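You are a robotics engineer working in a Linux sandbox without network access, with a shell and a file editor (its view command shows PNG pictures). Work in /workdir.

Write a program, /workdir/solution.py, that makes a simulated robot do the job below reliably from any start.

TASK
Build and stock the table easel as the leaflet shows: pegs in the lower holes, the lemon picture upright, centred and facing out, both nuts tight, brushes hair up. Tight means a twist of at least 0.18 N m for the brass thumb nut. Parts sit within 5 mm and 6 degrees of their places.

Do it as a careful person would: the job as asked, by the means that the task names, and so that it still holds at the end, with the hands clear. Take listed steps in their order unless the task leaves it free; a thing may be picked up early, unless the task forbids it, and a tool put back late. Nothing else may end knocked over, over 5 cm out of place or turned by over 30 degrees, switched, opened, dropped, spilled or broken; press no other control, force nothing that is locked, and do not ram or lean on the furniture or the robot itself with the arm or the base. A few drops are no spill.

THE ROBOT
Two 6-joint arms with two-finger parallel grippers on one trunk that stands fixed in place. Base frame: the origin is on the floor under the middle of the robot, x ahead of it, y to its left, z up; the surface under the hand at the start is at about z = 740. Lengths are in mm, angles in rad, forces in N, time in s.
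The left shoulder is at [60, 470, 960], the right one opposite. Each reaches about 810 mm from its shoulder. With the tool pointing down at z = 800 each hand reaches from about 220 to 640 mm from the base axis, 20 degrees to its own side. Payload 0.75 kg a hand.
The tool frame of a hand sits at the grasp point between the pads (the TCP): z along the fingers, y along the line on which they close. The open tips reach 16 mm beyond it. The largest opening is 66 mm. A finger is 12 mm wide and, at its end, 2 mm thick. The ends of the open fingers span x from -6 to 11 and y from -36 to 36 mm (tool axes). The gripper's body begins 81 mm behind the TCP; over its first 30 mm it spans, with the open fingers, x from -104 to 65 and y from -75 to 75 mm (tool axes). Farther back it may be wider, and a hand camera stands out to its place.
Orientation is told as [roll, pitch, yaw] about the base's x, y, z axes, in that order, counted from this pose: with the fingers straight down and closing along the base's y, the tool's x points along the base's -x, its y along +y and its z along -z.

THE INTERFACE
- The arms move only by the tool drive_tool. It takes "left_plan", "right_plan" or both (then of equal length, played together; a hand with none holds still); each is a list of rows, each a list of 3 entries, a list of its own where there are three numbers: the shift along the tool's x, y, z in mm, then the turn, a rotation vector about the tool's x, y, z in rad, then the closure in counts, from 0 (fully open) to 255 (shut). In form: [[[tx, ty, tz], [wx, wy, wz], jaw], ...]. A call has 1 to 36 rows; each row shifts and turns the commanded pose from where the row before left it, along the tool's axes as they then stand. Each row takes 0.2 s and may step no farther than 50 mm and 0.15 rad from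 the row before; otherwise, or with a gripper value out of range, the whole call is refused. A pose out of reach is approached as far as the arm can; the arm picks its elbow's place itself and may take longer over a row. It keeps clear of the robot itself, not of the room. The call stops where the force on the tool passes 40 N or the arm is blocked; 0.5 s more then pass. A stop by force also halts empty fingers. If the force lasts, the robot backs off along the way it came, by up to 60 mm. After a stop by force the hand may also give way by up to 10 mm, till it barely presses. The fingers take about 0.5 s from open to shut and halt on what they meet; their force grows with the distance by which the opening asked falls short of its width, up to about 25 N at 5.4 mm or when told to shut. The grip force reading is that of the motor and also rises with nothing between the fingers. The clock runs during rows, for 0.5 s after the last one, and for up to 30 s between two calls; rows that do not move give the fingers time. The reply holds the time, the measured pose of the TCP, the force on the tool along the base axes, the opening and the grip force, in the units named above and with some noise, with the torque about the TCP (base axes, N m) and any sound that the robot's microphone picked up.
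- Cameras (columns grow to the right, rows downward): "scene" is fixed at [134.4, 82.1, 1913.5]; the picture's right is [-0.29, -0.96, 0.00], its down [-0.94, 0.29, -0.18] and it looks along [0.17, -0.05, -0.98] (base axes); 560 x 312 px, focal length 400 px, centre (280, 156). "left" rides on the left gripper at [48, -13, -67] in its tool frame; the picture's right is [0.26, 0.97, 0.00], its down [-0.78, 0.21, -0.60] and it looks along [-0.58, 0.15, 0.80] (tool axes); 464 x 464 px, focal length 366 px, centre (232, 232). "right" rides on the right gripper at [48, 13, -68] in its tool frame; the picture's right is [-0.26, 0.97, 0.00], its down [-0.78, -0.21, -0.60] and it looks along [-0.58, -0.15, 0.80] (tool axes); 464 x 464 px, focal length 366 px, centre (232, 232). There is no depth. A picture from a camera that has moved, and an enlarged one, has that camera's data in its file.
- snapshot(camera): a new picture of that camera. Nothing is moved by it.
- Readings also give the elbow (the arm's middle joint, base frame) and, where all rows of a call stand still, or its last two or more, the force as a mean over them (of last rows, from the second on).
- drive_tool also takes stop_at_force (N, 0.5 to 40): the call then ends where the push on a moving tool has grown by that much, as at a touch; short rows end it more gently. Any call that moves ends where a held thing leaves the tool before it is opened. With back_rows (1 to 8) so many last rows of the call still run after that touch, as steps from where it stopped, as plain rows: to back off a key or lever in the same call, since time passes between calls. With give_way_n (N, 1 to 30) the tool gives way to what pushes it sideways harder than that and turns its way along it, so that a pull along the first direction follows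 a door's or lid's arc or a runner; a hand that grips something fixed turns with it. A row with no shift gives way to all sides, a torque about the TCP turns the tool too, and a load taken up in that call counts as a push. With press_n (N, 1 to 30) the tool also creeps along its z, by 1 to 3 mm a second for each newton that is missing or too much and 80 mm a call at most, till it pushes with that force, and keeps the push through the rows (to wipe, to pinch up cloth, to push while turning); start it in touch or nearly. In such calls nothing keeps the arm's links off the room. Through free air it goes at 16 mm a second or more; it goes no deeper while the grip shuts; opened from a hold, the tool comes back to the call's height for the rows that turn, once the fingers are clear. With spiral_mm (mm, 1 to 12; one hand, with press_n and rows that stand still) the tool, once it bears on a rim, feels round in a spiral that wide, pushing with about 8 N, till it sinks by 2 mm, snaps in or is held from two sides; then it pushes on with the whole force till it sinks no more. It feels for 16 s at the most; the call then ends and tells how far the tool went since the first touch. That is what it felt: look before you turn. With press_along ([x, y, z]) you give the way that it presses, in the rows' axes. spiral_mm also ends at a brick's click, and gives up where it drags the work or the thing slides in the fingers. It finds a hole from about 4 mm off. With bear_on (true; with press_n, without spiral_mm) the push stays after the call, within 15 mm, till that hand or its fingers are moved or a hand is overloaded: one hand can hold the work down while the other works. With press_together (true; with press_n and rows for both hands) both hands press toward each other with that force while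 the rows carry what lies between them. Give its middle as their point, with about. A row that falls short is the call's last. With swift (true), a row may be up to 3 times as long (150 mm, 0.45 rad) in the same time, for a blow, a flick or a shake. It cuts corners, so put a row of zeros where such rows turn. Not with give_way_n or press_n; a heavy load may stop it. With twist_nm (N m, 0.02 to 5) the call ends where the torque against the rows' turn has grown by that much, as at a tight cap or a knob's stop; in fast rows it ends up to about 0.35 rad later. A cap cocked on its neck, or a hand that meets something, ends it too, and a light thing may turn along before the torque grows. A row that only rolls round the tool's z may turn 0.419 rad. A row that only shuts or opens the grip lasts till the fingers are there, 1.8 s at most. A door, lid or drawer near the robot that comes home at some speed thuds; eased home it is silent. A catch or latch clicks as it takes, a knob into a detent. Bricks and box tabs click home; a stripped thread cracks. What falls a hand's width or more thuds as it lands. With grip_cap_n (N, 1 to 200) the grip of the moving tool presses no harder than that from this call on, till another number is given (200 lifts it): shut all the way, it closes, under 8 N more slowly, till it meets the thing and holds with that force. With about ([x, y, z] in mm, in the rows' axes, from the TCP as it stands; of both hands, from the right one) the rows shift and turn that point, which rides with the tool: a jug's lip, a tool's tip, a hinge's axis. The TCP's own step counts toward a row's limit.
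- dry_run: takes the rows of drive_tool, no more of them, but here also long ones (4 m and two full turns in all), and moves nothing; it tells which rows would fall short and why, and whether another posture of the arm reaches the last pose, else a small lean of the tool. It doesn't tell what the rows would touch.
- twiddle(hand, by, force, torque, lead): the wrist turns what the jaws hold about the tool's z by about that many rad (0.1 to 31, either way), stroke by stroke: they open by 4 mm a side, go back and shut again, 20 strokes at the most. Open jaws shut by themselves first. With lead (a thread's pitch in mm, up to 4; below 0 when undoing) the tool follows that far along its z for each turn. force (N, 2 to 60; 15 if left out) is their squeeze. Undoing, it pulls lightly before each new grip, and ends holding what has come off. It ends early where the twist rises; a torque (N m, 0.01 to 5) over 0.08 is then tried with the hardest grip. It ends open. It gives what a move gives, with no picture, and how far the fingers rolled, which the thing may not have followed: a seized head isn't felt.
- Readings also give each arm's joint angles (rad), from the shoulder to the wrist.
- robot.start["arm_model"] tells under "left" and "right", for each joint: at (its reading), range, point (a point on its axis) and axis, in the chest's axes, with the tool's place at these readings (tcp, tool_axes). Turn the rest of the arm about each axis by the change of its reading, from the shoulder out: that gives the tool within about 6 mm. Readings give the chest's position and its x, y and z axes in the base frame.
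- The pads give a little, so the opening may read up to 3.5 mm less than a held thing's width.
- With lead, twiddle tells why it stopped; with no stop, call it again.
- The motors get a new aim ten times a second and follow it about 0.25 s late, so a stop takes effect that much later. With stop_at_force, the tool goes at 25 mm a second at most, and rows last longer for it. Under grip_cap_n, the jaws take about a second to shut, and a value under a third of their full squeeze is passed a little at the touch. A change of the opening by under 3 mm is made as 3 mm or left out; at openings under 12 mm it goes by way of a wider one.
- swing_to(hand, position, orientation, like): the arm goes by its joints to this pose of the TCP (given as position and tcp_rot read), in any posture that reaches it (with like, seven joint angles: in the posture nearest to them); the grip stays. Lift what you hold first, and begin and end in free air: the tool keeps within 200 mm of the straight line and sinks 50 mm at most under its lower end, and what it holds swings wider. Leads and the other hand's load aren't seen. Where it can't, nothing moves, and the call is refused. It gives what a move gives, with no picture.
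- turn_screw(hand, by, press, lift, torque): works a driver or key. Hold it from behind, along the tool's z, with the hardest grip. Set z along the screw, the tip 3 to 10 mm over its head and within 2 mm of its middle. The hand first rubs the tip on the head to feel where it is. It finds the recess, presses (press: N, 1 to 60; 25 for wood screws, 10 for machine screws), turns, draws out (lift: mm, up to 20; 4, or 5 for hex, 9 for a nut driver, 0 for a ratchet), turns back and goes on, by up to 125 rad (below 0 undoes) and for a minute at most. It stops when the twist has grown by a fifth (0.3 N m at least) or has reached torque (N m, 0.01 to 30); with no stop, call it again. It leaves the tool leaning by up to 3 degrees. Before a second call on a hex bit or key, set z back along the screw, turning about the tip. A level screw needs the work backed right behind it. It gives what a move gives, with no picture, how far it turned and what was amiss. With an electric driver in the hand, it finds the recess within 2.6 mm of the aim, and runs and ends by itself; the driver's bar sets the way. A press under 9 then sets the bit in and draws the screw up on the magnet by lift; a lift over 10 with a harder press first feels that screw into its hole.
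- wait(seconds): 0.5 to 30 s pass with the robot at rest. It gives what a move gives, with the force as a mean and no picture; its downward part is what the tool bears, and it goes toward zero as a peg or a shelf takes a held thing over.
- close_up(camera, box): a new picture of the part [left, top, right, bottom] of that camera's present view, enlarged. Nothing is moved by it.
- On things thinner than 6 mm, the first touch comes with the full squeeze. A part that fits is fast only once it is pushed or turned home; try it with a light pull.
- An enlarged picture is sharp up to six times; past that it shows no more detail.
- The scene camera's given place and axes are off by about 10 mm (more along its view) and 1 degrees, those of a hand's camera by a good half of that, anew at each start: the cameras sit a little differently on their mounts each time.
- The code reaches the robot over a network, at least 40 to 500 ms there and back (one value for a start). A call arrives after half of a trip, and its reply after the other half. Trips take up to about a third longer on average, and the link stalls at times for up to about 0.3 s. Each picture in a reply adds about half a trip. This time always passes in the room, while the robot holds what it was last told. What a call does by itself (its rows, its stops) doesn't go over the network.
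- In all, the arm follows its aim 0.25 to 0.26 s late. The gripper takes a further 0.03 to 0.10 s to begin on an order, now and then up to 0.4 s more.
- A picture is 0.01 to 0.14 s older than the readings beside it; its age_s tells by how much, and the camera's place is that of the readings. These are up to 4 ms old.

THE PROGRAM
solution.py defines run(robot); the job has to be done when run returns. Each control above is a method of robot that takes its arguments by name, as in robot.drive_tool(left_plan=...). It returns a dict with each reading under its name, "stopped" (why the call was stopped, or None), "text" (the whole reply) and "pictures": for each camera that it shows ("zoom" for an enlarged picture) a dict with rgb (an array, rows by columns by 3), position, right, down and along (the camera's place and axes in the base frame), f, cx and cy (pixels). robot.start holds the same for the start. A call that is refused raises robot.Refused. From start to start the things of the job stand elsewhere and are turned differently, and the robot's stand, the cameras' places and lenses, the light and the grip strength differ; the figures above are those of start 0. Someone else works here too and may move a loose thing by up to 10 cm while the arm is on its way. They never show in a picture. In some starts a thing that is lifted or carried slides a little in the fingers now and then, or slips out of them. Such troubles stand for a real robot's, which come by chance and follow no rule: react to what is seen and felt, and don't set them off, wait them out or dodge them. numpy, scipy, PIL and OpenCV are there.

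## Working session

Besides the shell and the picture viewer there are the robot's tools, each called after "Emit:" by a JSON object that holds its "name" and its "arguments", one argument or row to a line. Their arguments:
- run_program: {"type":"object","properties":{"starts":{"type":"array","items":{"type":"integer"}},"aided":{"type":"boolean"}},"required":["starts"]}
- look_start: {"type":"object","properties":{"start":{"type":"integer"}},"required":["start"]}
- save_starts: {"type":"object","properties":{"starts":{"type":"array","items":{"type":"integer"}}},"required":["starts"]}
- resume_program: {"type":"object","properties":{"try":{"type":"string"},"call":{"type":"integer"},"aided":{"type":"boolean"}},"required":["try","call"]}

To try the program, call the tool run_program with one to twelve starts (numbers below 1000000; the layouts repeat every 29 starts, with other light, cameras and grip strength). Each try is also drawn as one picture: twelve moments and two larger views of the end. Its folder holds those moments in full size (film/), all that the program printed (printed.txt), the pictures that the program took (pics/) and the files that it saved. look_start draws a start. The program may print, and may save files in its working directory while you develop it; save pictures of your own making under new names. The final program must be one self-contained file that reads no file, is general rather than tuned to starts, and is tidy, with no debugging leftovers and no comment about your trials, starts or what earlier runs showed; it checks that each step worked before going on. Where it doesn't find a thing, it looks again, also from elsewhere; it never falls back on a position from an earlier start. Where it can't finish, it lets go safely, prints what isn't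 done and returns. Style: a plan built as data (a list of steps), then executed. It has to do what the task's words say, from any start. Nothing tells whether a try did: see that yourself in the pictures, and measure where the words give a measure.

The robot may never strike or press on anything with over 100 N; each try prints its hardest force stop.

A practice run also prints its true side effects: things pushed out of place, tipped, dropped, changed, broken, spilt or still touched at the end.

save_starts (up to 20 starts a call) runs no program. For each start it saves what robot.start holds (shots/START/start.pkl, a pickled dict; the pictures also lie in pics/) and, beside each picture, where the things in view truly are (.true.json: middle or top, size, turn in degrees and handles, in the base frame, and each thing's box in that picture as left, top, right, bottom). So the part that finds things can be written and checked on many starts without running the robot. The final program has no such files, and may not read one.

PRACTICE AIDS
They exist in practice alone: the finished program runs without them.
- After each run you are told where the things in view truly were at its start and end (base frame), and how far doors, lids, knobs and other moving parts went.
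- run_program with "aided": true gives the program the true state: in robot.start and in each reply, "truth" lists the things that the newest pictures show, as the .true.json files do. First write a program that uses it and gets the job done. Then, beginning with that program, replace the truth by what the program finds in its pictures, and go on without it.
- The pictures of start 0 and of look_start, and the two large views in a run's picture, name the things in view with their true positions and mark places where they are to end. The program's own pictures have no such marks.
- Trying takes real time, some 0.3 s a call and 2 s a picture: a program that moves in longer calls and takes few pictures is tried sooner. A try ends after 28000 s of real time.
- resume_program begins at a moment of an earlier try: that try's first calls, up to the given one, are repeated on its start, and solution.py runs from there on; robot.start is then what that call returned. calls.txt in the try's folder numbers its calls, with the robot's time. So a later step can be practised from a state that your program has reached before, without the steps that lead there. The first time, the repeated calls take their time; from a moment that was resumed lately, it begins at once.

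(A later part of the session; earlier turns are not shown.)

```bash
cd /workdir; cat src/a_geometry.py src/b_shapes.py
```

```text
"""Builds and stocks the table easel with two arms.

Every thing has a solid model. One Kalman filter holds the poses of the things and of the cameras together
with the errors of the joints, and is fed by fitting the models' edges to pictures. Grasps and paths are
chosen against these models, and the steps of PLAN are then carried out and checked one after the other.
Lengths are in mm, angles in rad; poses are 4 x 4 matrices.
"""
import itertools
from dataclasses import dataclass

import cv2
import numpy as np
from scipy.ndimage import gaussian_filter1d
from scipy.sparse.csgraph import dijkstra
from scipy.spatial import ConvexHull
from scipy.spatial.transform import Rotation

# ---------------------------------------------------------------- poses

X, Y, Z = np.eye(3)
DOWN = np.diag([-1.0, 1.0, -1.0])
TABLE_Z = 740.0


class Trouble(Exception):
    """A step did not go as it should."""


def norm(v):
    return np.linalg.norm(v, axis=-1)


def unit(v):
    return np.asarray(v, float) / norm(v)[..., None]


def pose(rot=np.eye(3), place=(0, 0, 0)):
    T = np.eye(4)
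    T[:3, :3], T[:3, 3] = rot, place
    return T


def shift(*place):
    return pose(place=np.ravel(place))


def turn(axis, angle):
    return pose(Rotation.from_rotvec(np.asarray(axis, float) * angle).as_matrix())


def turn_about(point, axis, angle):
    return shift(point) @ turn(axis, angle) @ shift(-np.asarray(point))


def inv(T):
    return pose(T[:3, :3].T, -T[:3, :3].T @ T[:3, 3])


def move(T, points):
    return np.asarray(points, float) @ T[:3, :3].T + T[:3, 3]


def nudge(T, step):
    """T after a shift and a turn along its own axes."""
    return T @ pose(Rotation.from_rotvec(step[3:]).as_matrix(), step[:3])


def gap(A, B):
    """The step that nudges A onto B."""
    D = inv(A) @ B
    return np.r_[D[:3, 3], Rotation.from_matrix(D[:3, :3]).as_rotvec()]


def between(A, B, spacing=8.0):
    """Poses on the straight way from A to B, both included."""
    step = gap(A, B)
    count = int(max(norm(step[:3]), 150 * norm(step[3:])) / spacing) + 2
    return np.array([nudge(A, step * s) for s in np.linspace(0, 1, count)])


def adjoint(T):
    R = T[:3, :3]
    return np.block([[R, np.cross(T[:3, 3], R.T).T], [np.zeros((3, 3)), R]])


def angle_between(a, b):
    return np.arctan2(norm(np.cross(a, b)), np.sum(a * b, -1))


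def swing(a, b):
    """The least turn that takes direction a to direction b."""
    axis = np.cross(a, b)
    if norm(axis) < 1e-9:
        axis = np.cross(a, X if abs(unit(a)[0]) < 0.9 else Y)
    return turn(unit(axis), angle_between(a, b))


def heading(v):
    return np.arctan2(v[1], v[0])


# ---------------------------------------------------------------- kinematics

SIDES = {'left': 1.0, 'right': -1.0}
UPPER_ARM, FOREARM, HAND = np.array([59.55, 0.0, 300.0]), 300.0, 199.8
JOINT_LOW = np.array([-1.5, -1.3, 0.42, -2.95, 0.22, -2.95])
JOINT_HIGH = np.array([1.9, 1.15, 2.85, 2.95, 1.85, 2.95])


def shoulder(side):
    return np.array([60.0, 470.0 * side, 960.0])


def hinge(axis, angle):
    """Stacked turns about the y (1) or z (2) axis."""
    i, j = (axis + 1) % 3, (axis + 2) % 3
    T = np.broadcast_to(np.eye(4), np.shape(angle) + (4, 4)).copy()
    T[..., i, i] = T[..., j, j] = np.cos(angle)
    T[..., j, i] = np.sin(angle)
    T[..., i, j] = -T[..., j, i]
    return T


def chain(side, q):
    """The frames of the six joints and of the tool, for one posture or a stack of them."""
    frames = [shift(shoulder(side)) @ hinge(2, -side * q[..., 0])]
    frames.append(frames[-1] @ hinge(1, q[..., 1]))
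    frames.append(frames[-1] @ shift(UPPER_ARM) @ hinge(1, q[..., 2]))
    frames.append(frames[-1] @ shift(0, 0, FOREARM) @ hinge(2, -side * q[..., 3]))
    frames.append(frames[-1] @ hinge(1, q[..., 4]))
    frames.append(frames[-1] @ hinge(2, -side * q[..., 5]))
    return frames + [frames[-1] @ shift(0, 0, HAND)]


def forward(side, q):
    return chain(side, q)[-1]


def screws(side, q):
    """The tool's twist in the base frame for each joint's turn."""
    frames = chain(side, q)[:6]
    axes = np.array([F[:3, 1] if j in (1, 2, 4) else -side * F[:3, 2] for j, F in enumerate(frames)])
    return np.c_[np.cross([F[:3, 3] for F in frames], axes), axes].T


def inverse(side, T):
    """Joint angles for a tool pose or a stack of them; NaN where it is out of reach."""
    wrist = T[..., :3, 3] - HAND * T[..., :3, 2] - shoulder(side)
    waist = np.arctan2(wrist[..., 1], wrist[..., 0])
    length, crook = norm(UPPER_ARM), np.arctan2(UPPER_ARM[0], UPPER_ARM[2])
    cosine = (norm(wrist) ** 2 - length ** 2 - FOREARM ** 2) / (2 * length * FOREARM)
    bend = np.arccos(np.where(np.abs(cosine) < 1, cosine, np.nan))
    lift = np.arctan2(norm(wrist[..., :2]), wrist[..., 2])
    lift = lift - np.arctan2(FOREARM * np.sin(bend), length + FOREARM * cosine)
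    M = hinge(1, -lift - bend) @ hinge(2, -waist) @ T
    return np.stack([-side * waist, lift - crook, bend + crook, -side * np.arctan2(M[..., 1, 2], M[..., 0, 2]),
                     np.arccos(np.clip(M[..., 2, 2], -1, 1)), -side * np.arctan2(M[..., 2, 1], -M[..., 2, 0])], -1)


def slack(q):
    """How far a posture is from the nearest bound of the joints; below 0 when beyond it."""
    return np.nan_to_num(np.minimum(q - JOINT_LOW, JOINT_HIGH - q).min(-1), nan=-1.0)


# ---------------------------------------------------------------- solid models

# Brightness and two hues of each colour (see tone), counted from the table's, and how much they vary.
COLOURS = {
    'table': ((0, 0, 0), (0.18, 0.05, 0.05)),
    'wood': ((0.13, 0.36, 0.29), (0.2, 0.1, 0.1)),
    'dark': ((-0.23, 0.44, 0.19), (0.13, 0.1, 0.09)),
    'white': ((0.25, 0.16, -0.08), (0.17, 0.06, 0.1)),
    'brass': ((0, 0.33, 0.7), (0.22, 0.14, 0.3)),
    'yellow': ((0.12, 0.38, 1.0), (0.2, 0.14, 0.26)),
    'green': ((-0.12, -0.22, 0.27), (0.2, 0.12, 0.1)),
    'teal': ((-0.25, -0.39, -0.46), (0.25, 0.16, 0.15)),
    'red': ((-0.13, 0.95, 0.4), (0.2, 0.25, 0.16)),
    'blue': ((-0.08, -0.05, -0.65), (0.2, 0.15, 0.22)),
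    'print': ((0.15, 0.2, 0.15), (0.3, 0.15, 0.45)),
    'hair': ((-0.25, 0.65, 0.65), (0.18, 0.2, 0.25)),
    'black': ((-0.4, 0.16, -0.11), (0.2, 0.06, 0.08))}
PAINTS = {colour: k for k, colour in enumerate(COLOURS)}
TONES, TONE_SPREADS = np.array(list(COLOURS.values()), np.float32).transpose(1, 0, 2)


def box(xs, ys, zs):
    return np.array(list(itertools.product(xs, ys, zs)), float)


def lathe(profile, at=(0, 0), count=24):
    """Points of a turned shape from (height, radius) pairs."""
    angle = np.arange(count) * 2 * np.pi / count
    ring = np.c_[np.cos(angle), np.sin(angle)]
    return np.vstack([np.c_[at + radius * 1.005 * ring, np.full(count, z)] for z, radius in profile])


class Solid:
    """The convex hull of some points, less its holes."""

    def __init__(self, points, colour='black', holes=()):
        self.points, self.colour = np.array(points, float), colour
        self.holes = [Solid(hole) for hole in holes]
        hull = ConvexHull(self.points)
        planes, self.triangles = hull.equations, hull.simplices
        first = np.unique(np.round(planes, 4) + 0.0, axis=0, return_index=True)[1]
        self.normals, self.offsets = planes[first, :3], planes[first, 3]
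        edges = np.array([(*np.delete(corners, k), i, j) for i, corners in enumerate(hull.simplices)
                          for k, j in enumerate(hull.neighbors[i])
                          if i < j and planes[i, :3] @ planes[j, :3] < 0.99999])
        self.edges, self.faces = self.points[edges[:, :2]], planes[edges[:, 2:], :3]
        self.sharp = np.sum(self.faces[:, 0] * self.faces[:, 1], 1) < 0.6
        self.low, self.high = self.points.min(0), self.points.max(0)
        self.middle = (self.low + self.high) / 2
        self.radius = norm(self.points - self.middle).max()

    def span(self, origin, rays):
        """Where rays enter and leave the hull, and the face that they enter by."""
        slope = rays @ self.normals.T
        slope[np.abs(slope) < 1e-9] = 1e-9
        reach = -(self.normals @ origin + self.offsets) / slope
        entry = np.where(slope < 0, reach, -1e9)
        return entry.max(1), np.where(slope > 0, reach, 1e9).min(1), entry.argmax(1)

    def distance(self, points):
        """A lower bound of the points' distances from the hull; below 0 inside."""
        beyond = np.maximum(self.low - points, points - self.high)
        outside = np.where(beyond.max(1) > 0, norm(np.maximum(beyond, 0)), -1e9)
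        return np.maximum((points @ self.normals.T + self.offsets).max(1), outside)

    def skin(self, spacing):
        """Points spread over the hull."""
        patches = []
        for corners in self.points[self.triangles]:
            count = int(2 * norm(corners - np.roll(corners, 1, 0)).max() / spacing) + 1
            a, b = np.triu_indices(count + 1)
            patches.append(np.c_[a, b - a, count - b] @ corners / count)
        points = np.vstack([self.points] + patches)
        return points[np.unique(np.floor(points / spacing + 0.37), axis=0, return_index=True)[1]]


class Shape:
    """Solids that move together. Its symmetry about z is 1, 2 or, for a turned shape, 0."""

    def __init__(self, solids, symmetry=1):
        self.solids, self.symmetry, self.colour = solids, symmetry, solids[0].colour
        self.points = np.vstack([solid.points for solid in solids])
        self.low, self.high = self.points.min(0), self.points.max(0)
        self.middle = (self.low + self.high) / 2
        self.radius = norm(self.points - self.middle).max()

    def skin(self, spacing):
        return np.vstack([solid.skin(spacing) for solid in self.solids])


# The easel's frame leans back. Its origin is midway between the floors of the sockets, its z along the posts.
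PLATE_Z, TRAY_Z, SOCKET_DEPTH = 18.0, 38.0, 32.5
EASEL = shift(10.2, 50, 51.4) @ turn(Y, np.radians(8.3)) @ shift(0, 0, -SOCKET_DEPTH)
POSTS = {'upright 1': -70.0, 'upright 2': 70.0}
WELLS = {'yellow': (-52, -100), 'green': (-52, -150), 'teal': (1, -125), 'red': (55, -100), 'blue': (55, -150)}
POST_LENGTH, STUD_TOP, PEG_HOLE, HOLDER_FLOOR = 235.3, 261.0, 55.3, 6.0


def base_shape():
    radii = {'yellow': 15.85, 'green': 15.85, 'teal': 23.6, 'red': 5.35, 'blue': 5.35}
    rings = {'yellow': 21.2, 'green': 21.2, 'red': 11, 'blue': 11}
    sockets = [move(EASEL, box((-7.4, 7.4), (y - 11.4, y + 11.4), (0, SOCKET_DEPTH))) for y in POSTS.values()]
    wells = [lathe([(PLATE_Z + 1, radii[name]), (TRAY_Z, radii[name])], at) for name, at in WELLS.items()]
    return Shape([Solid(box((-75, 75), (-175, 175), (3.8, PLATE_Z - 0.3)), 'wood'),
                  Solid(move(EASEL, box((-18.8, 18.8), (-100, 100), (-10, SOCKET_DEPTH))), 'wood', sockets),
                  Solid(box((-74, 74), (-174, -76.1), (PLATE_Z - 0.5, TRAY_Z)), 'wood', wells)]
                 + [Solid(lathe([(TRAY_Z, r), (TRAY_Z + 0.1, r)], WELLS[name]), name) for name, r in rings.items()])


def upright_shape():
    wood = np.vstack([box((-7, 7), (-11, 11), (1.4, POST_LENGTH - 1.4)), box((-5.4, 5.4), (-9.4, 9.4), (0, POST_LENGTH))])
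    bores = [lathe([(-7, 4.35), (7, 4.35)], (z, 0))[:, ::-1] for z in (PEG_HOLE, PEG_HOLE + 40)]
    stud = lathe([(POST_LENGTH, 2.9), (STUD_TOP, 2.9)], count=16)
    return Shape([Solid(wood, 'wood', bores), Solid(stud, 'brass')], 2)


def slots(zs):
    return [box((-8, 8), (y - 12, y + 12), zs) for y in (-70, 70)]


def turned(*pieces):
    return Shape([Solid(lathe(profile), colour, [lathe(bore) for bore in bores])
                  for colour, profile, *bores in pieces], 0)


def pot_shape(colour):
    return turned((colour, [(0, 15.2), (30, 15.3)]), (colour, [(30, 16.1), (40, 16.1)]))


def brush_shape(colour):
    """Its bright ferrule mirrors the table."""
    return turned((colour, [(0, 3), (25, 4), (60, 5.2), (88, 5.9), (95.5, 5.8)]), ('table', [(95.5, 5.8), (132, 4.3)]),
                  ('hair', [(132, 4.2), (137, 4.7), (144, 3.2), (150.5, 0.5)]))


SHAPES = {
    'base': base_shape(),
    'leaflet': Shape([Solid(np.vstack([box((-73, -71), (-210, 210), (0,)), box((71, 73), (-210, 210), (266,))]), 'white')]),
    'canvas': Shape([Solid(box((-8, 8), (-90, 90), (0, 130)), 'white')]),
    'holder': Shape([Solid(box((-29.5, 29.5), (-59.5, 59.5), (0, HOLDER_FLOOR)), 'white')]
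                    + [Solid(box(xs, (-60, 60), (0, 24)), 'white') for xs in ((-30, -8.7), (8.7, 30))], 2),
    'rack': Shape([Solid(box((-30, 30), (-85, 85), (0, 24)), 'white',
                         [lathe([(4, 4.5), (24, 4.5)], (0, y)) for y in (-60, -20, 20, 60)])], 2),
    'ledge': Shape([Solid(box((-36, 16), (-105, 105), (0, 13.8)), 'wood', slots((0, 13.8))),
                    Solid(box((-36, -29), (-105, 105), (13.8, 20.5)), 'wood')]),
    'upright': upright_shape(),
    'rail': Shape([Solid(box((-12, 12), (-92, 92), (0, 13.8)), 'wood',
                         [lathe([(0, 4), (13.8, 4)], (0, y)) for y in (-70, 70)])], 2),
    'clamp': Shape([Solid(box((-32.8, 16), (-95, 95), (8, 19.6)), 'dark', slots((8, 19.6)))]
                   + [Solid(box(xs, (-45, 45), (0, 8)), 'dark') for xs in ((-32.8, -26.5), (10, 16))]),
    'cup': turned(('teal', [(0, 21), (56, 25.1)], [(3, 19.2), (56, 23.1)])),
    'yellow pot': pot_shape('yellow'),
    'green pot': pot_shape('green'),
    'red brush': brush_shape('red'),
    'blue brush': brush_shape('blue'),
    'nut': turned(('brass', [(5, 13), (15.6, 13)], [(5, 3.3), (15.6, 3.3)]),
                  ('brass', [(0, 9), (5, 9)], [(0, 3.3), (5, 3.3)])),
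    'peg': turned(('dark', [(18, 7), (45, 7), (46, 6.2)]), ('dark', [(0, 2.6), (1.3, 3.9), (18, 3.9)])),
}
CANVAS_IN_HOLDER = Shape(SHAPES['canvas'].solids
                         + [Solid(solid.points - HOLDER_FLOOR * Z, 'white') for solid in SHAPES['holder'].solids], 2)

PAD = np.array([3.7, 0.0, 8.0])
WIDEST = 66.0
FINGER_TIP = np.array([(x, y, 16) for x in (-1.5, 9) for y in (0, 1.5)]
                      + [(x, y, -10) for x in (-12, 16.5) for y in (2.5, 13)], float)
FINGER_ROOT = np.vstack([FINGER_TIP[4:], box((-24, 27), (5.5, 26), (-42,)), box((-31, 33), (7, 28), (-56,)),
                         box((-22, 25), (8, 28), (-78,))])
MOUNT = np.array([(x, y, z) for y in (-23, 23)
                  for x, z in ((-108, -97), (-118, -120), (-75, -143), (-40, -139), (-40, -113), (-62, -111))], float)


def hand_pieces(side):
    """The hulls of a gripper without its fingers, in the tool frame."""
    return [box((-23, 24), (-77, 77), (-105, -76)), box((20, 62), (-30 * side, 0), (-98, -74)),
            box((-42, 14), (-23, 23), (-140, -88)), MOUNT, box((-32, 32), (-32, 32), (-225, -140))]


def swollen(points, by):
    return (points[:, None] + by * np.vstack([np.eye(3), -np.eye(3)])).reshape(-1, 3)


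FINGERS = {sign: Shape([Solid(swollen(piece, 1.2) * (1, sign, 1)) for piece in (FINGER_TIP, FINGER_ROOT)])
           for sign in (1, -1)}
HANDS = {side: Shape([Solid(piece) for piece in hand_pieces(side)]) for side in SIDES.values()}
UPPER_LINK = Shape([Solid(box((-35, 35), (-50, 50), (-50, 335))), Solid(box((0, 95), (-50, 50), (265, 335))),
                    Solid(box((-70, 70), (-70, 70), (-70, 50)))])
LOWER_LINK = Shape([Solid(box((-32, 32), (-42, 42), (-30, FOREARM)))])
```

```bash
cd /workdir; cat src/c_vision.py src/d_belief.py
```

```text
# ---------------------------------------------------------------- fitting models to pictures

def tone(rgb):
    """Brightness and two hues, all as logarithms, so that a camera's gains only shift them."""
    level = np.log(np.asarray(rgb, np.float32) + 12)
    red, green, blue = np.moveaxis(level, -1, 0)
    return np.stack([level.mean(-1) * 0.6, red - green, (red + green) / 2 - blue], -1)


class Picture:
    """An image with its lens and the camera that took it."""

    def __init__(self, camera, rgb, focal, centre):
        self.camera, self.rgb, self.focal, self.centre = camera, rgb, focal, np.array(centre) - 0.5
        self.size = np.array(rgb.shape[1::-1])
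        self.blurred = {}

    def pixels(self, points):
        return points[..., :2] / np.maximum(points[..., 2:], 1e-3) * self.focal + self.centre

    def rays(self, pixels):
        return unit(np.c_[(pixels - self.centre) / self.focal, np.ones(len(pixels))])

    def holds(self, pixels, margin=0):
        return ((pixels > margin) & (pixels < self.size - 1 - margin)).all(-1)

    def sample(self, pixels, blur=1):
        if blur not in self.blurred:
            self.blurred[blur] = cv2.GaussianBlur(self.rgb.astype(np.float32), (0, 0), 0.8 * blur)
        pixels = pixels.astype(np.float32)
        return cv2.remap(self.blurred[blur], pixels[..., 0], pixels[..., 1], cv2.INTER_LINEAR,
                         borderMode=cv2.BORDER_REPLICATE)


IN_HOLE = -0.5


def cast(origin, rays, placed):
    """Depth, paint, shade and index of the placed shape that each ray meets first."""
    depth, shades = np.full(len(rays), 1e6), np.full(len(rays), np.nan)
    paint, who = np.zeros(len(rays), int), np.full(len(rays), -1)
    for k, (shape, T) in enumerate(placed):
        middle = move(T, shape.middle) - origin
        near = np.flatnonzero(middle @ middle - (rays @ middle) ** 2 < shape.radius ** 2)
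        if not len(near):
            continue
        start, along = (origin - T[:3, 3]) @ T[:3, :3], rays[near] @ T[:3, :3]
        for solid in shape.solids:
            middle = solid.middle - start
            close = middle @ middle - (along @ middle) ** 2 < solid.radius ** 2
            if not close.any():
                continue
            entry, leave, face = solid.span(start, along[close])
            shade = 0.2 * (solid.normals[face] @ T[2, :3] - 1)
            for hole in solid.holes:
                first, last, _ = hole.span(start, along[close])
                through = (first <= entry + 0.01) & (last > entry)
                entry, shade = np.where(through, last, entry), np.where(through, IN_HOLE, shade)
            met = (entry < leave - 0.01) & (entry > 0) & (entry < depth[near[close]])
            i = near[close][met]
            depth[i], paint[i], shades[i], who[i] = entry[met], PAINTS[solid.colour], shade[met], k
    return depth, paint, shades, who


@dataclass
class Outline:
    """Points on a shape's visible edges: where they should show, and how they move with its pose."""
    pixels: np.ndarray
    across: np.ndarray
    contrast: np.ndarray
    slopes: np.ndarray
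    scale: float
    outward: np.ndarray = None

    @property
    def grain(self):
        """How many pixels an edge may be off."""
        return np.hypot(0.4, 0.12 * self.scale)

    @property
    def weight(self):
        """What each point counts for, since neighbours err together."""
        return min(30 / len(self.pixels), 0.5) / self.grain ** 2

    def weights(self, trust):
        """The same as a matrix, for points trusted that much, allowing that the shape looks swollen or shrunk."""
        each = self.weight * trust
        common = each * self.outward
        return np.diag(each) - np.outer(common, common) / (common @ self.outward + (1.5 * self.grain) ** -2)


def outline(picture, C, shape, T, others, count=240):
    """The outline of a shape at T among others, seen from C; None where too little of it shows."""
    local = inv(C) @ T
    eye, edges = inv(local)[:3, 3], []
    for solid in shape.solids:
        facing = np.sum((eye - solid.edges[:, :1]) * solid.faces, 2) > 0
        edges.append(solid.edges[(facing[:, 0] != facing[:, 1]) | (facing.all(1) & solid.sharp)])
        edges += [hole.edges[hole.sharp] for hole in solid.holes]
    edges = np.vstack(edges)
    lengths = norm(edges[:, 1] - edges[:, 0])
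    run = (np.arange(8 * count) + 0.5) / (8 * count) * lengths.sum()
    ends = np.cumsum(lengths)
    k = np.searchsorted(ends, run)
    along = (edges[k, 1] - edges[k, 0]) / lengths[k, None]
    points = edges[k, 1] - along * (ends[k] - run)[:, None]
    seen = move(local, points)
    pixels = picture.pixels(seen)
    tangent = picture.pixels(move(local, points + 0.1 * along)) - pixels
    i = np.flatnonzero((seen[:, 2] > 15) & picture.holds(pixels, 4) & (norm(tangent) * seen[:, 2] > 0.025 * picture.focal))
    i = i[np.sort(np.unique(np.floor(pixels[i] / 2) @ (1, 4096), return_index=True)[1])]
    if len(i) < 10:
        return None
    i = i[np.unique(np.linspace(0, len(i) - 1, 2 * count).astype(int))]
    points, seen, pixels, across = points[i], seen[i], pixels[i], unit(tangent[i])[:, ::-1] * (1, -1)
    rays = picture.rays(np.vstack([pixels - 1.2 * across, pixels + 1.2 * across])) @ C[:3, :3].T
    depth, paint, shade, who = (a.reshape(2, -1) for a in cast(C[:3, 3], rays, [(shape, T)] + others))
    beyond, leeway = depth - norm(seen), 1.5 + 6 * norm(seen) / picture.focal
    contrast = np.diff(TONES[paint] + shade[..., None] * X, axis=0)[0]
    contrast[(paint == PAINTS['brass']).any(0) & (norm(contrast) > 0.07)] = np.nan
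    keep = ((beyond.min(0) > -leeway) & (np.abs(beyond).min(0) < leeway) & (who == 0).any(0)
            & ~(norm(contrast) < 0.07) & (paint != PAINTS['black']).all(0))
    if keep.sum() < 10:
        return None
    pull = np.c_[across, -np.sum(across * seen[:, :2], 1) / seen[:, 2]] * picture.focal / seen[:, 2:] @ local[:3, :3]
    return Outline(pixels[keep], across[keep], unit(contrast[keep]), np.c_[pull, np.cross(points, pull)][keep],
                   picture.focal / np.median(seen[keep, 2]), np.diff(1.0 * (who == 0), axis=0)[0, keep])


def responses(picture, line, reach, step=1):
    """Across each point of an outline: how well the picture shows its contrast there, and any contrast."""
    offsets = step * np.arange(-reach - 1, reach + 2)[None, :, None] * line.across[:, None]
    sideways = 1.5 * step * line.across[:, None, ::-1] * (1, -1)
    profile = sum(picture.sample(line.pixels[:, None] + offsets + k * sideways, step) for k in (-1, 0, 1)) / 3
    tones = tone(profile)
    change = (tones[:, 2:] - tones[:, :-2]) / 2
    match = np.sum(change * line.contrast[:, None], 2)
    score = np.where(np.isnan(match), 0.7 * norm(change), np.maximum(match, 0) ** 2 / (norm(change) + 1e-6))
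    return score, norm(profile[:, 2:] - profile[:, :-2])


def find_edges(picture, line, reach):
    """How many pixels off each point its edge is found, and how clearly."""
    score, raw = responses(picture, line, reach)
    offsets, rows = np.arange(-reach, reach + 1), np.arange(len(score))
    inner, peaks = score[:, 1:-1], np.zeros_like(score)
    peaks[:, 1:-1] = inner * ((inner >= score[:, :-2]) & (inner > score[:, 2:]))
    k = (np.sqrt(np.minimum(peaks, 0.12)) * np.exp(-0.5 * (offsets / (0.8 * reach)) ** 2)).argmax(1)
    clarity = np.clip((peaks[rows, k] - 0.008) / 0.025, 0, 1)
    k = np.clip(k, 2, len(offsets) - 3)
    k = k + np.stack([raw[rows, k - 1], raw[rows, k], raw[rows, k + 1]]).argmax(0) - 1
    a, b, c = raw[rows, k - 1], raw[rows, k], raw[rows, k + 1]
    return offsets[k] + np.clip((a - c) / (2 * np.minimum(a - 2 * b + c, -1e-6)), -1, 1), clarity


DRAWS = np.random.default_rng(0).standard_normal((2400, 6))


def search(picture, line, spread):
    """The step, within a spread of poses, that lays an outline best on the picture's edges."""
    thin = slice(None, None, len(line.pixels) // 120 + 1)
    line = Outline(line.pixels[thin], line.across[thin], line.contrast[thin], line.slopes[thin], line.scale)
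    J, prior = line.slopes, np.linalg.inv(spread)
    sway = np.sqrt(np.sum(J @ spread * J, 1).max())
    if sway < 1.2:
        return np.zeros(6)
    step = int(sway / 10) + 1
    reach = int(3.5 * sway / step) + 4
    score = np.minimum(responses(picture, line, reach, step)[0] / 0.05, 1)
    steps = DRAWS @ np.linalg.cholesky(spread).T * np.linspace(0, 1.5, len(DRAWS))[:, None] ** 0.3
    for width in np.geomspace(max(sway / step / 2.5, 1), 0.7, 4):
        smooth = gaussian_filter1d(score, width, axis=1) * (1 + width / 1.5) ** 0.7
        at = np.clip(np.rint(steps @ J.T / step).astype(int) + reach, 0, 2 * reach)
        merit = 40 * smooth[np.arange(len(J)), at].mean(1) - 0.5 * np.sum(steps @ prior * steps, 1)
        best = steps[np.argsort(-merit)[:24]]
        narrower = np.linalg.inv(prior + 3 * J.T @ J / len(J) / (width * step) ** 2)
        steps = np.vstack([best, np.repeat(best, 50, 0) + DRAWS[:1200] @ np.linalg.cholesky(narrower).T * 0.7])
    return best[0]


@dataclass
class Fit:
    """A pose found in a picture, the share of its outline's points that were seen there, and what that tells."""
    T: np.ndarray
    quality: float
    count: int
    information: np.ndarray


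def fit(picture, C, shape, T, others, spread, sought=None):
    """Fits a shape, believed to be at T with that covariance, to a picture; None if it doesn't show."""
    line = outline(picture, C, shape, T, others)
    if line is None:
        return None
    prior, step = np.linalg.inv(spread), search(picture, line, spread if sought is None else sought)
    for reach in (5, 4, 3):
        line = outline(picture, C, shape, nudge(T, step), others)
        if line is None:
            return None
        error, clarity = find_edges(picture, line, reach)
        J, more = line.slopes, np.zeros(6)
        for width in np.linspace(reach / 2, max(reach / 4, 1.5 * line.grain), 4):
            pull = J.T @ line.weights(clarity / (1 + ((error - J @ more) / width) ** 2) ** 2)
            information = pull @ J
            more = np.linalg.solve(information + prior, pull @ error - prior @ step)
        step = step + more
        if reach < 5 and np.abs(J @ more).max() < 0.4:
            break
    good = (clarity > 0.3) & (np.abs(error - J @ more) < 2 * line.grain)
    ways = (line.across @ np.array([np.cos(np.arange(12) * np.pi / 12), np.sin(np.arange(12) * np.pi / 12)])) ** 4
    worst = ((good @ ways + 3 * good.mean()) / (ways.sum(0) + 3)).min()
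    return Fit(nudge(T, step), (good.mean() + worst) / 2, len(good), information)


# ---------------------------------------------------------------- what is believed of the world

class Filter:
    """The joint covariance of all small errors. Its members keep the best guesses themselves."""
    SIZE = 180

    def __init__(self):
        self.P, self.members, self.used = np.zeros((self.SIZE, self.SIZE)), [], 0

    def enrol(self, member, count):
        member.slot = slice(self.used, self.used + count)
        self.used += count
        self.members.append(member)

    def reset(self, slot, covariance):
        self.P[slot], self.P[:, slot] = 0, 0
        self.P[slot, slot] = covariance

    def spread(self, G):
        return G @ self.P @ G.T + np.diag([0.04] * 3 + [0.0004] * 3) ** 2

    def correct(self, G, step):
        change = self.P @ G.T @ np.linalg.solve(self.spread(G), step)
        for member in self.members:
            member.absorb(change[member.slot])

    def narrowed(self, G, information):
        link = self.P @ G.T
        P = self.P - link @ np.linalg.solve(np.eye(6) + information @ self.spread(G), information) @ link.T
        return (P + P.T) / 2


class Frame:
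    """A pose that is known roughly, in the base frame or riding on a parent."""

    def __init__(self, belief, name):
        self.belief, self.name, self.parent, self.local = belief, name, None, None
        belief.enrol(self, 6)

    @property
    def T(self):
        return self.local if self.parent is None else self.parent.T @ self.local

    def absorb(self, change):
        if self.local is not None:
            self.local = nudge(self.local, change)

    def slopes(self):
        """Its twist in the base frame for each error that the filter holds."""
        J = np.zeros((6, Filter.SIZE)) if self.parent is None else self.parent.slopes()
        J[:, self.slot] = adjoint(self.T)
        return J

    def covariance(self, sigmas, pivot):
        """That of shifts and turns along the axes of a pivot, told in its own axes."""
        A = adjoint(inv(self.T) @ pivot)
        return A @ np.diag(np.square(sigmas)) @ A.T

    def put(self, T, sigmas, parent=None, pivot=None):
        self.parent, self.local = parent, T if parent is None else inv(parent.T) @ T
        self.belief.reset(self.slot, self.covariance(sigmas, shift(T[:3, 3]) if pivot is None else pivot))


def doubt(shifted, turned_by):
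    return np.array([shifted] * 3 + [turned_by] * 3)


def flat_doubt(shifted, turned_by):
    return np.array([shifted, shifted, 0.15, 0.001, 0.001, turned_by])


def relative(frame, to):
    """How the filter's errors move a frame, in its own axes, as seen from another."""
    return adjoint(inv(frame.T)) @ (frame.slopes() - to.slopes())


class Thing(Frame):
    """A thing of the job or near it; until it is found it has no pose."""

    def __init__(self, belief, name, kind):
        super().__init__(belief, name)
        self.kind, self.shape, self.handled, self.play, self.quality = kind, SHAPES[kind], False, None, None

    def loosen(self, share=1.0):
        """Allows that it has moved by a share of its play."""
        if self.play is not None:
            self.belief.P[self.slot, self.slot] += share ** 2 * self.play

    @property
    def found(self):
        return self.local is not None and (not isinstance(self.parent, Thing) or self.parent.found)

    @property
    def middle(self):
        return move(self.T, self.shape.middle)


class Joints:
    """An arm's true angles: the readings plus a fixed error, one that drifts with posture, and rounding."""
    FIXED, DRIFT, ROUNDING = np.array([0.02, 0.01, 0.012, 0.045, 0.03, 0.04]), 0.0018, 0.0005

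    def __init__(self, belief, side, reading):
        self.belief, self.side, self.reading, self.errors = belief, side, reading, np.zeros((3, 6))
        belief.enrol(self, 18)
        belief.reset(self.slot, np.diag(np.r_[self.FIXED, [self.DRIFT] * 6, [self.ROUNDING] * 6] ** 2))

    @property
    def q(self):
        return self.reading + self.errors.sum(0)

    @property
    def T(self):
        return forward(self.side, self.q)

    def absorb(self, change):
        self.errors += change.reshape(3, 6)

    def slopes(self):
        J = np.zeros((6, Filter.SIZE))
        J[:, self.slot] = np.tile(screws(self.side, self.q), 3)
        return J

    def moved(self, reading):
        kept = np.exp(-norm(reading - self.reading) / 0.6)
        keep, P = np.repeat([1, kept, 0], 6), self.belief.P
        P[self.slot] *= keep[:, None]
        P[:, self.slot] *= keep
        P[self.slot, self.slot] += np.diag(np.repeat([0, self.DRIFT, self.ROUNDING], 6) ** 2 * (1 - keep ** 2))
        self.errors *= keep.reshape(3, 6)
        self.reading = reading
```

```bash
cd /workdir; cat src/e_arm.py src/f_world.py
```

```text
# ---------------------------------------------------------------- driving an arm

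def joint_reading(reply, name):
    return np.delete(np.array(reply[name + '_joint angles'], float), 2)


def told_pose(shot):
    u, _, v = np.linalg.svd(np.array([shot['right'], shot['down'], shot['along']]).T)
    return pose(u @ v, shot['position'])


def hand_spheres(side):
    """Points with radii that cover a gripper and, apart from it, one finger."""
    def cover(pieces):
        skins = [Solid(points).skin(spacing) for points, spacing, _ in pieces]
        return np.vstack([np.c_[skin, np.full(len(skin), piece[2])] for skin, piece in zip(skins, pieces)])
    return (cover([(piece, 16, 4) for piece in hand_pieces(side)]),
            cover([(FINGER_TIP, 5, 0), (FINGER_ROOT, 11, 1.5)]))


class Arm:
    """An arm with its gripper and camera. It offsets each command by the joints' sag and friction."""
    PARKED = np.array([-0.9, -0.5, 1.7, 0.0, 1.5, 0.0])
    MASSES = ((1, 0.8, (20, 0, 200)), (2, 0.7, (0, 0, 160)), (5, 0.9, (0, 0, 90)))
    SOFTNESS = np.array([0, 2.75, 2.55, 9, 4.5, 0]) / 1000
    FRICTION = np.array([4, 12, 6.5, 4, 4, 5]) / 1000
    GRAIN = np.array([0.1] * 3 + [np.radians(0.01)] * 3)  # the robot rounds each row to this

    def __init__(self, world, name):
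        self.world, self.name, self.side = world, name, SIDES[name]
        start = world.robot.start
        self.joints = Joints(world.belief, self.side, joint_reading(start, name))
        self.camera = Frame(world.belief, name)
        self.camera.put(told_pose(start['pictures'][name]), doubt(5, 0.008), self.joints)
        self.hand, self.finger = hand_spheres(self.side)
        self.width, self.jaw, self.load = start[name + '_grip_width'], 0, None
        self.way, self.turned_at, self.learned, self.trust = np.ones(6, int), None, np.zeros((2, 6)), 0
        self.sent, self.aim, self.views = None, None, 0

    @property
    def q(self):
        return self.joints.q

    @property
    def T(self):
        return self.joints.T

    def placed(self, q=None, opening=None):
        """Its links and fingers as placed shapes."""
        frames, opening = chain(self.side, self.q if q is None else q), opening or self.width
        return ([(UPPER_LINK, frames[1]), (LOWER_LINK, frames[2]), (HANDS[self.side], frames[6])]
                + [(FINGERS[sign], frames[6] @ shift(0, sign * opening / 2, 0)) for sign in (1, -1)])

    def spheres(self, postures, opening):
        """Centres, for each posture, and radii of spheres that cover the arm."""
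        frames, finger = chain(self.side, postures), self.finger + (0, opening / 2, 0, 0)
        links = [(6, np.vstack([self.hand, finger, finger * (1, -1, 1, 1)])),
                 (2, np.array([(0, 0, z, 46.0) for z in range(0, 301, 30)])),
                 (1, np.array([(0, 0, z, 55.0) for z in range(180, 301, 40)]))]
        centres = [points[:, :3] @ frames[k][:, :3, :3].transpose(0, 2, 1) + frames[k][:, None, :3, 3]
                   for k, points in links]
        return np.concatenate(centres, 1), np.concatenate([points[:, 3] for _, points in links])

    def sag(self, q):
        frames, S, torque = chain(self.side, q), screws(self.side, q), np.zeros(6)
        for k, mass, centre in self.MASSES:
            torque[:k + 1] += 9.8e-3 * mass * (S[:3].T + np.cross(S[3:].T, move(frames[k], centre)))[:k + 1, 2]
        return self.SOFTNESS * torque

    def lag(self, q):
        """How far a command has to lie beyond joints that have come to rest."""
        return self.sag(q) + self.learned[(self.way + 1) // 2, range(6)]

    def excess(self):
        return self.sent - self.joints.reading - self.joints.errors[2] - self.lag(self.q)

    def learn(self):
        """Corrects the lag by where the last free move ended, as far as the readings and pictures tell."""
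        used = (self.way + 1) // 2, range(6)
        self.learned[used], self.trust = np.clip(self.learned[used] + self.trust * self.excess(), -0.016, 0.016), 0

    def anchor(self):
        """Makes the commanded pose known by naming it."""
        q = self.joints.reading + self.sag(self.q)
        T = forward(self.side, q)
        try:
            self.world.call('swing_to', hand=self.name, position=T[:3, 3].tolist(), like=np.insert(q, 2, 0).tolist(),
                            orientation=Rotation.from_matrix(T[:3, :3] @ DOWN).as_euler('xyz').tolist())
        except self.world.robot.Refused:
            pass
        self.sent, self.aim, self.trust = q, T, 0

    def send(self, commands, **options):
        rows, longer = [], 3 if options.get('swift') else 1
        for T in forward(self.side, np.array(commands)):
            step = gap(self.aim, T)
            parts = int(max(norm(step[:3]) / 49, norm(step[3:]) / 0.148) / longer) + 1
            for here in [nudge(self.aim, step * (k + 1) / parts) for k in range(parts)]:
                row = np.rint(gap(self.aim, here) / self.GRAIN) * self.GRAIN
                self.aim = nudge(self.aim, row)
                rows.append([row[:3].tolist(), row[3:].tolist(), self.jaw])
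        self.sent = commands[-1]
        for k in range(0, len(rows), 36):
            stopped = self.world.call('drive_tool', **{self.name + '_plan': rows[k:k + 36]}, **options)['stopped']
            if stopped:
                self.anchor()
                raise Trouble(f'the {self.name} arm was stopped: {stopped}')

    def commands(self, path, pace):
        """Those that lead through the postures of a path by at most pace mm a row."""
        tools, turns = forward(self.side, path), np.abs(np.diff(path, axis=0))
        strides = np.maximum(norm(np.diff(tools[:, :3, 3], axis=0)), 260 * norm(turns))
        run = np.r_[0, np.cumsum(strides + 1e-6)]
        for count in itertools.count(1):
            ramp = np.minimum(np.minimum(np.arange(count) + 1, count - np.arange(count)), max(1, min(pace / 8, 4)))
            if run[-1] * ramp.max() / ramp.sum() <= pace:
                break
        stops = np.r_[0, np.cumsum(ramp)] / ramp.sum() * run[-1]
        postures = np.array([np.interp(stops, run, column) for column in path.T]).T
        commands = []
        for k, q in enumerate(postures):
            ahead = postures[k:] - q
            change = ahead[(np.abs(ahead) > 0.0015).argmax(0), range(6)]
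            way = np.where(change != 0, np.sign(change), self.way).astype(int)
            self.way, self.turned_at = way, np.where(way != self.way, q, self.turned_at)
            commands.append(q - self.joints.errors[:2].sum(0) + self.lag(q) + self.FRICTION * self.way)
        return commands + commands[-1:]

    def follow(self, *legs, pace=35.0, touching=False):
        self.learn()
        commands, start, self.turned_at = [], self.q, self.q
        for leg in legs:
            path = np.vstack([start, leg])
            commands, start = commands + self.commands(path, pace), path[-1]
        self.send(commands + commands[-1:] * (pace < 15) + [commands[-1] - self.FRICTION * self.way], swift=pace > 40)
        if np.abs(self.excess()).max() > 0.09:
            self.anchor()
            raise Trouble(f'the {self.name} arm did not get where it was sent')
        self.trust = (0.25 if pace > 25 else 0.45) * (self.way * (start - self.turned_at) > 0.005) * (not touching)

    def straight(self, start, T):
        path = inverse(self.side, between(start, T))
        if slack(path).min() < -0.09 or np.abs(np.diff(np.vstack([self.q, path]), axis=0)).max() > 0.5:
            raise Trouble(f'the {self.name} arm cannot go straight there')
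        return path

    def go(self, T, pace=12.0, touching=False):
        """Takes the tool to a pose in a straight line."""
        self.follow(self.straight(self.T, T)[1:], pace=pace, touching=touching)

    def run_up(self, T, back):
        """Comes to a pose from a little way back, so that all joints have taken up their slack for going on."""
        path = self.straight(shift(back) @ T, T)
        run = path[-1] - path[0]
        way = np.where(np.abs(run) > 0.0005, np.sign(run), self.way)
        run = way * np.maximum(way * run, 0.008)
        self.follow([path[-1] - run], [path[-1] - run / 4], path[-1:], pace=5)

    def off_by(self, T):
        step = gap(self.T, T)
        return max(norm(step[:3]), 80 * norm(step[3:]))

    def settle(self, T, back, within=1.3):
        """Goes to a pose and tries again, from a little way back, until the readings agree."""
        self.go(T)
        for _ in range(3):
            if self.off_by(T) > within:
                self.run_up(T, back)

    def open(self, width):
        self.jaw = int(round(255 * (1 - np.clip(width, 0, WIDEST) / WIDEST)))
        self.send([self.sent] * 2)

    def shut(self, force):
        self.learn()
        self.jaw = 255
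        self.send([self.sent] * 3, grip_cap_n=force)


# ---------------------------------------------------------------- the world: looking and keeping clear

THINGS = {'base': 'base', 'leaflet': 'leaflet', 'canvas': 'canvas', 'holder': 'holder', 'rack': 'rack',
          'ledge': 'ledge', 'upright 1': 'upright', 'upright 2': 'upright', 'rail': 'rail', 'clamp': 'clamp',
          'cup': 'cup', 'yellow pot': 'yellow pot', 'green pot': 'green pot', 'red brush': 'red brush',
          'blue brush': 'blue brush', 'nut 1': 'nut', 'nut 2': 'nut', 'peg 1': 'peg', 'peg 2': 'peg'}
PLATFORM = Shape([Solid(box((-200, 170), (-900, 900), (600, 845)))]
                 + [Solid(box((-20, 140), (y - 80, y + 80), (845, 1010))) for y in (-470, 470)])
UNSEEN = Shape([Solid(box((200, 1100), (-900, 900), (TABLE_Z, TABLE_Z + 160)))])
SEEN = 0.48


class World:
    """The robot, the things on the table and what the pictures tell of them."""

    def __init__(self, robot):
        self.robot, self.belief, self.random = robot, Filter(), np.random.default_rng(0)
        self.arms = [Arm(self, name) for name in SIDES]
        self.things = {name: Thing(self.belief, name, kind) for name, kind in THINGS.items()}
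        self.lenses = {name: Picture(None, shot['rgb'], shot['f'], (shot['cx'], shot['cy']))
                       for name, shot in robot.start['pictures'].items()}
        self.table, self.surveyed = np.array([(450.0, 0.0), (451.0, 1.0)]), False

    def __getitem__(self, name):
        return self.things[name]

    def other(self, arm):
        return self.arms[arm is self.arms[0]]

    def call(self, control, **arguments):
        reply = getattr(self.robot, control)(**arguments)
        for arm in self.arms:
            if arm.name + '_joint angles' in reply:
                reading, arm.width = joint_reading(reply, arm.name), reply[arm.name + '_grip_width']
                if arm.name + '_plan' in arguments or np.abs(reading - arm.joints.reading).max() > 1e-4:
                    arm.joints.moved(reading)
        return reply

    def placed(self, without=()):
        return [(thing.shape, thing.T) for thing in self.things.values() if thing.found and thing not in without]

    def backdrop(self, without=()):
        """All that a camera may see."""
        top = Shape([Solid(box(*self.table.T, (TABLE_Z - 30, TABLE_Z)), 'table')])
        return self.placed(without) + [(top, np.eye(4))] + [part for arm in self.arms for part in arm.placed()]

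    def window(self, camera, C, points):
        """The part of a camera's view, as left, top, right and bottom, that shows some points enlarged."""
        lens = self.lenses[camera.name]
        pixels = np.clip(lens.pixels(move(inv(C), points)), 0, lens.size)
        share = np.clip(((np.ptp(pixels, axis=0) + 16) / lens.size).max(), 1 / 4, 1)
        corner = np.clip((pixels.min(0) + pixels.max(0) - share * lens.size) / 2, 0, (1 - share) * lens.size)
        return np.rint(np.r_[corner, corner + share * lens.size]).astype(int).tolist()

    def shoot(self, camera, window=None):
        if window is None or window[2] - window[0] > 0.8 * self.lenses[camera.name].size[0]:
            shot = self.call('snapshot', camera=camera.name)['pictures'][camera.name]
        else:
            shot = self.call('close_up', camera=camera.name, box=window)['pictures']['zoom']
        return Picture(camera, shot['rgb'], shot['f'], (shot['cx'], shot['cy']))

    def measure(self, picture, thing, sought=None):
        """Corrects the belief by a thing's edges in a picture. True if seen, False if missed, None if hidden."""
        for again in (True, True, False):
            G = relative(thing, picture.camera)
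            found = fit(picture, picture.camera.T, thing.shape, thing.T, self.backdrop([thing]),
                        self.belief.spread(G), sought)
            thing.quality = found and found.quality
            if found is None or found.count < 22:
                return None
            if found.quality < SEEN:
                return False
            step = gap(thing.T, found.T)
            self.belief.correct(G, step)
            if not again or norm(step[:3]) < 4 and norm(step[3:]) < 0.03:
                self.belief.P = self.belief.narrowed(G, found.information)
                return True

    def track(self, picture, thing):
        """Measures a thing that may have been jolted since it was last seen."""
        if thing.play is not None:
            spread, others = self.belief.spread(relative(thing, picture.camera)), self.backdrop([thing])
            calm, wild = (fit(picture, picture.camera.T, thing.shape, thing.T, others, spread + share * thing.play)
                          for share in (0, 1))
            if calm and wild and wild.count > 30 and wild.quality > max(calm.quality + 0.08, SEEN + 0.07):
                thing.loosen()
        return self.measure(picture, thing)

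    def look(self, camera, things, points=None, jolted=True):
        """Measures things in a new picture, enlarged around the points if any are given."""
        picture = self.shoot(camera, None if points is None else self.window(camera, camera.T, points))
        return {thing: (self.track if jolted else self.measure)(picture, thing) for thing in things if thing.found}

    def obstacles(self, arm, without=()):
        unseen = [] if self.surveyed else [(UNSEEN, np.eye(4))]
        return self.placed([arm.load, *without]) + self.other(arm).placed() + [(PLATFORM, np.eye(4))] + unseen


def clearance(points, radii, obstacles, floor=TABLE_Z, most=30.0):
    """For each set of spheres, its least distance from the table and the obstacles, up to a most."""
    least = np.minimum((points[..., 2] - radii).min(1) - floor, most)
    low, high = (points - radii[:, None]).min(1) - most, (points + radii[:, None]).max(1) + most
    for shape, T in obstacles:
        corners = move(T, box(*zip(shape.low, shape.high)))
        sets = np.flatnonzero(((low < corners.max(0)) & (high > corners.min(0))).all(1) & (least > -3))
        local = (points[sets] - T[:3, 3]) @ T[:3, :3]
        i, j = np.nonzero(np.maximum(shape.low - local, local - shape.high).max(2) - radii < least[sets, None])
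        if len(i):
            distance = np.min([solid.distance(local[i, j]) for solid in shape.solids], 0)
            np.minimum.at(least, sets[i], distance - radii[j])
    return least


def arm_clearance(arm, postures, obstacles, opening=None, laden=False, floor=TABLE_Z):
    """The clearance of an arm, and of its load if laden, in each posture."""
    points, radii = arm.spheres(postures, arm.width if opening is None else opening)
    if laden and arm.load:
        skin, tools = move(arm.load.local, SKINS[arm.load.kind]), forward(arm.side, postures)
        points = np.concatenate([points, skin @ tools[:, :3, :3].transpose(0, 2, 1) + tools[:, None, :3, 3]], 1)
        radii = np.r_[radii, np.zeros(len(skin))]
    return clearance(points, radii, obstacles, floor)


SKINS = {kind: shape.skin(max(6, shape.radius / 10)) for kind, shape in SHAPES.items()}
KEPT_UPRIGHT = ('cup', 'yellow pot', 'green pot')


def route(arm, goal, margin=18.0):
    """Postures that take an arm to a goal posture clear of everything, by way of random ones if need be."""
    world, start = arm.world, arm.q
    obstacles, weights = world.obstacles(arm), np.array([550, 500, 400, 130, 220, 110])
    ends = arm_clearance(arm, np.array([start, goal]), obstacles, laden=True) - 1.5

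    def lean(postures):
        if arm.load is None or arm.load.kind not in KEPT_UPRIGHT:
            return np.zeros(len(postures))
        return angle_between((forward(arm.side, postures) @ arm.load.local)[:, :3, 2], Z)

    def passable(postures):
        room = [end + 0.08 * norm((postures - q) * weights) for end, q in zip(ends, (start, goal))]
        return ((arm_clearance(arm, postures, obstacles, laden=True) >= np.minimum(np.minimum(*room), margin))
                & (lean(postures) < lean(np.array([start, goal])).max() + 0.5))

    def leg(a, b):
        return np.linspace(a, b, int(norm((b - a) * weights) / 18) + 2)

    def around(q):
        """Postures above and behind one."""
        tools = [shift(0, 0, up) @ forward(arm.side, q) @ shift(0, 0, -back)
                 for up, back in ((70, 0), (180, 0), (320, 0), (0, 70), (80, 70), (200, 140))]
        return np.vstack([inverse(arm.side, np.array(tools)), q - np.outer((0.25, 0.55, 0.9), np.eye(6)[1])])

    nodes, verdicts = np.array([start, goal]), {}
    for spread in (0, 0.2, 0.3, 0.5, 0.5, 1, 1, 1.5, 2):
        extra = np.vstack([around(start), around(goal)])
        if spread:
            mixed = nodes[world.random.integers(len(nodes), size=(2, 30))]
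            extra = mixed[0] + world.random.uniform(0, 0.5, (30, 1)) * (mixed[1] - mixed[0])
            extra += spread * (world.random.normal(0, (0.3, 0.25, 0.3, 0.5, 0.4, 0.5), (30, 6)) - (0, 0.3, 0, 0, 0, 0))
        extra = extra[slack(extra) > 0]
        nodes = np.vstack([nodes, extra[passable(extra)]]) if len(extra) else nodes
        lengths = norm((nodes[:, None] - nodes) * weights) + 120
        for _ in range(80):
            failed = np.array([edge for edge, passed in verdicts.items() if not passed], int).reshape(-1, 2)
            blame = 15 * np.bincount(failed.ravel(), minlength=len(nodes))
            costs = lengths + blame + blame[:, None]
            costs[failed[:, 0], failed[:, 1]] = costs[failed[:, 1], failed[:, 0]] = np.inf
            before = dijkstra(costs, indices=1, return_predecessors=True)[1]
            if before[0] < 0:
                break
            way = [0]
            while way[-1] != 1:
                way.append(before[way[-1]])
            for i, j in zip(way, way[1:]):
                if (i, j) not in verdicts:
                    verdicts[i, j] = passable(leg(nodes[i], nodes[j])).all()
                if not verdicts[i, j]:
                    break
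            else:
                return [leg(nodes[i], nodes[j]) for i, j in zip(way, way[1:])]
    raise Trouble(f'no way was found for the {arm.name} arm')


def drive(arm, legs):
    for leg in legs:
        arm.follow(leg[1:], pace=40.0 if arm.load else 80.0)


def travel(arm, goal):
    if np.abs(goal - arm.q).max() > 0.02:
        drive(arm, route(arm, goal))


def park(*arms):
    for arm in arms:
        if np.abs(Arm.PARKED - arm.q).max() > 0.15:
            travel(arm, Arm.PARKED)
```

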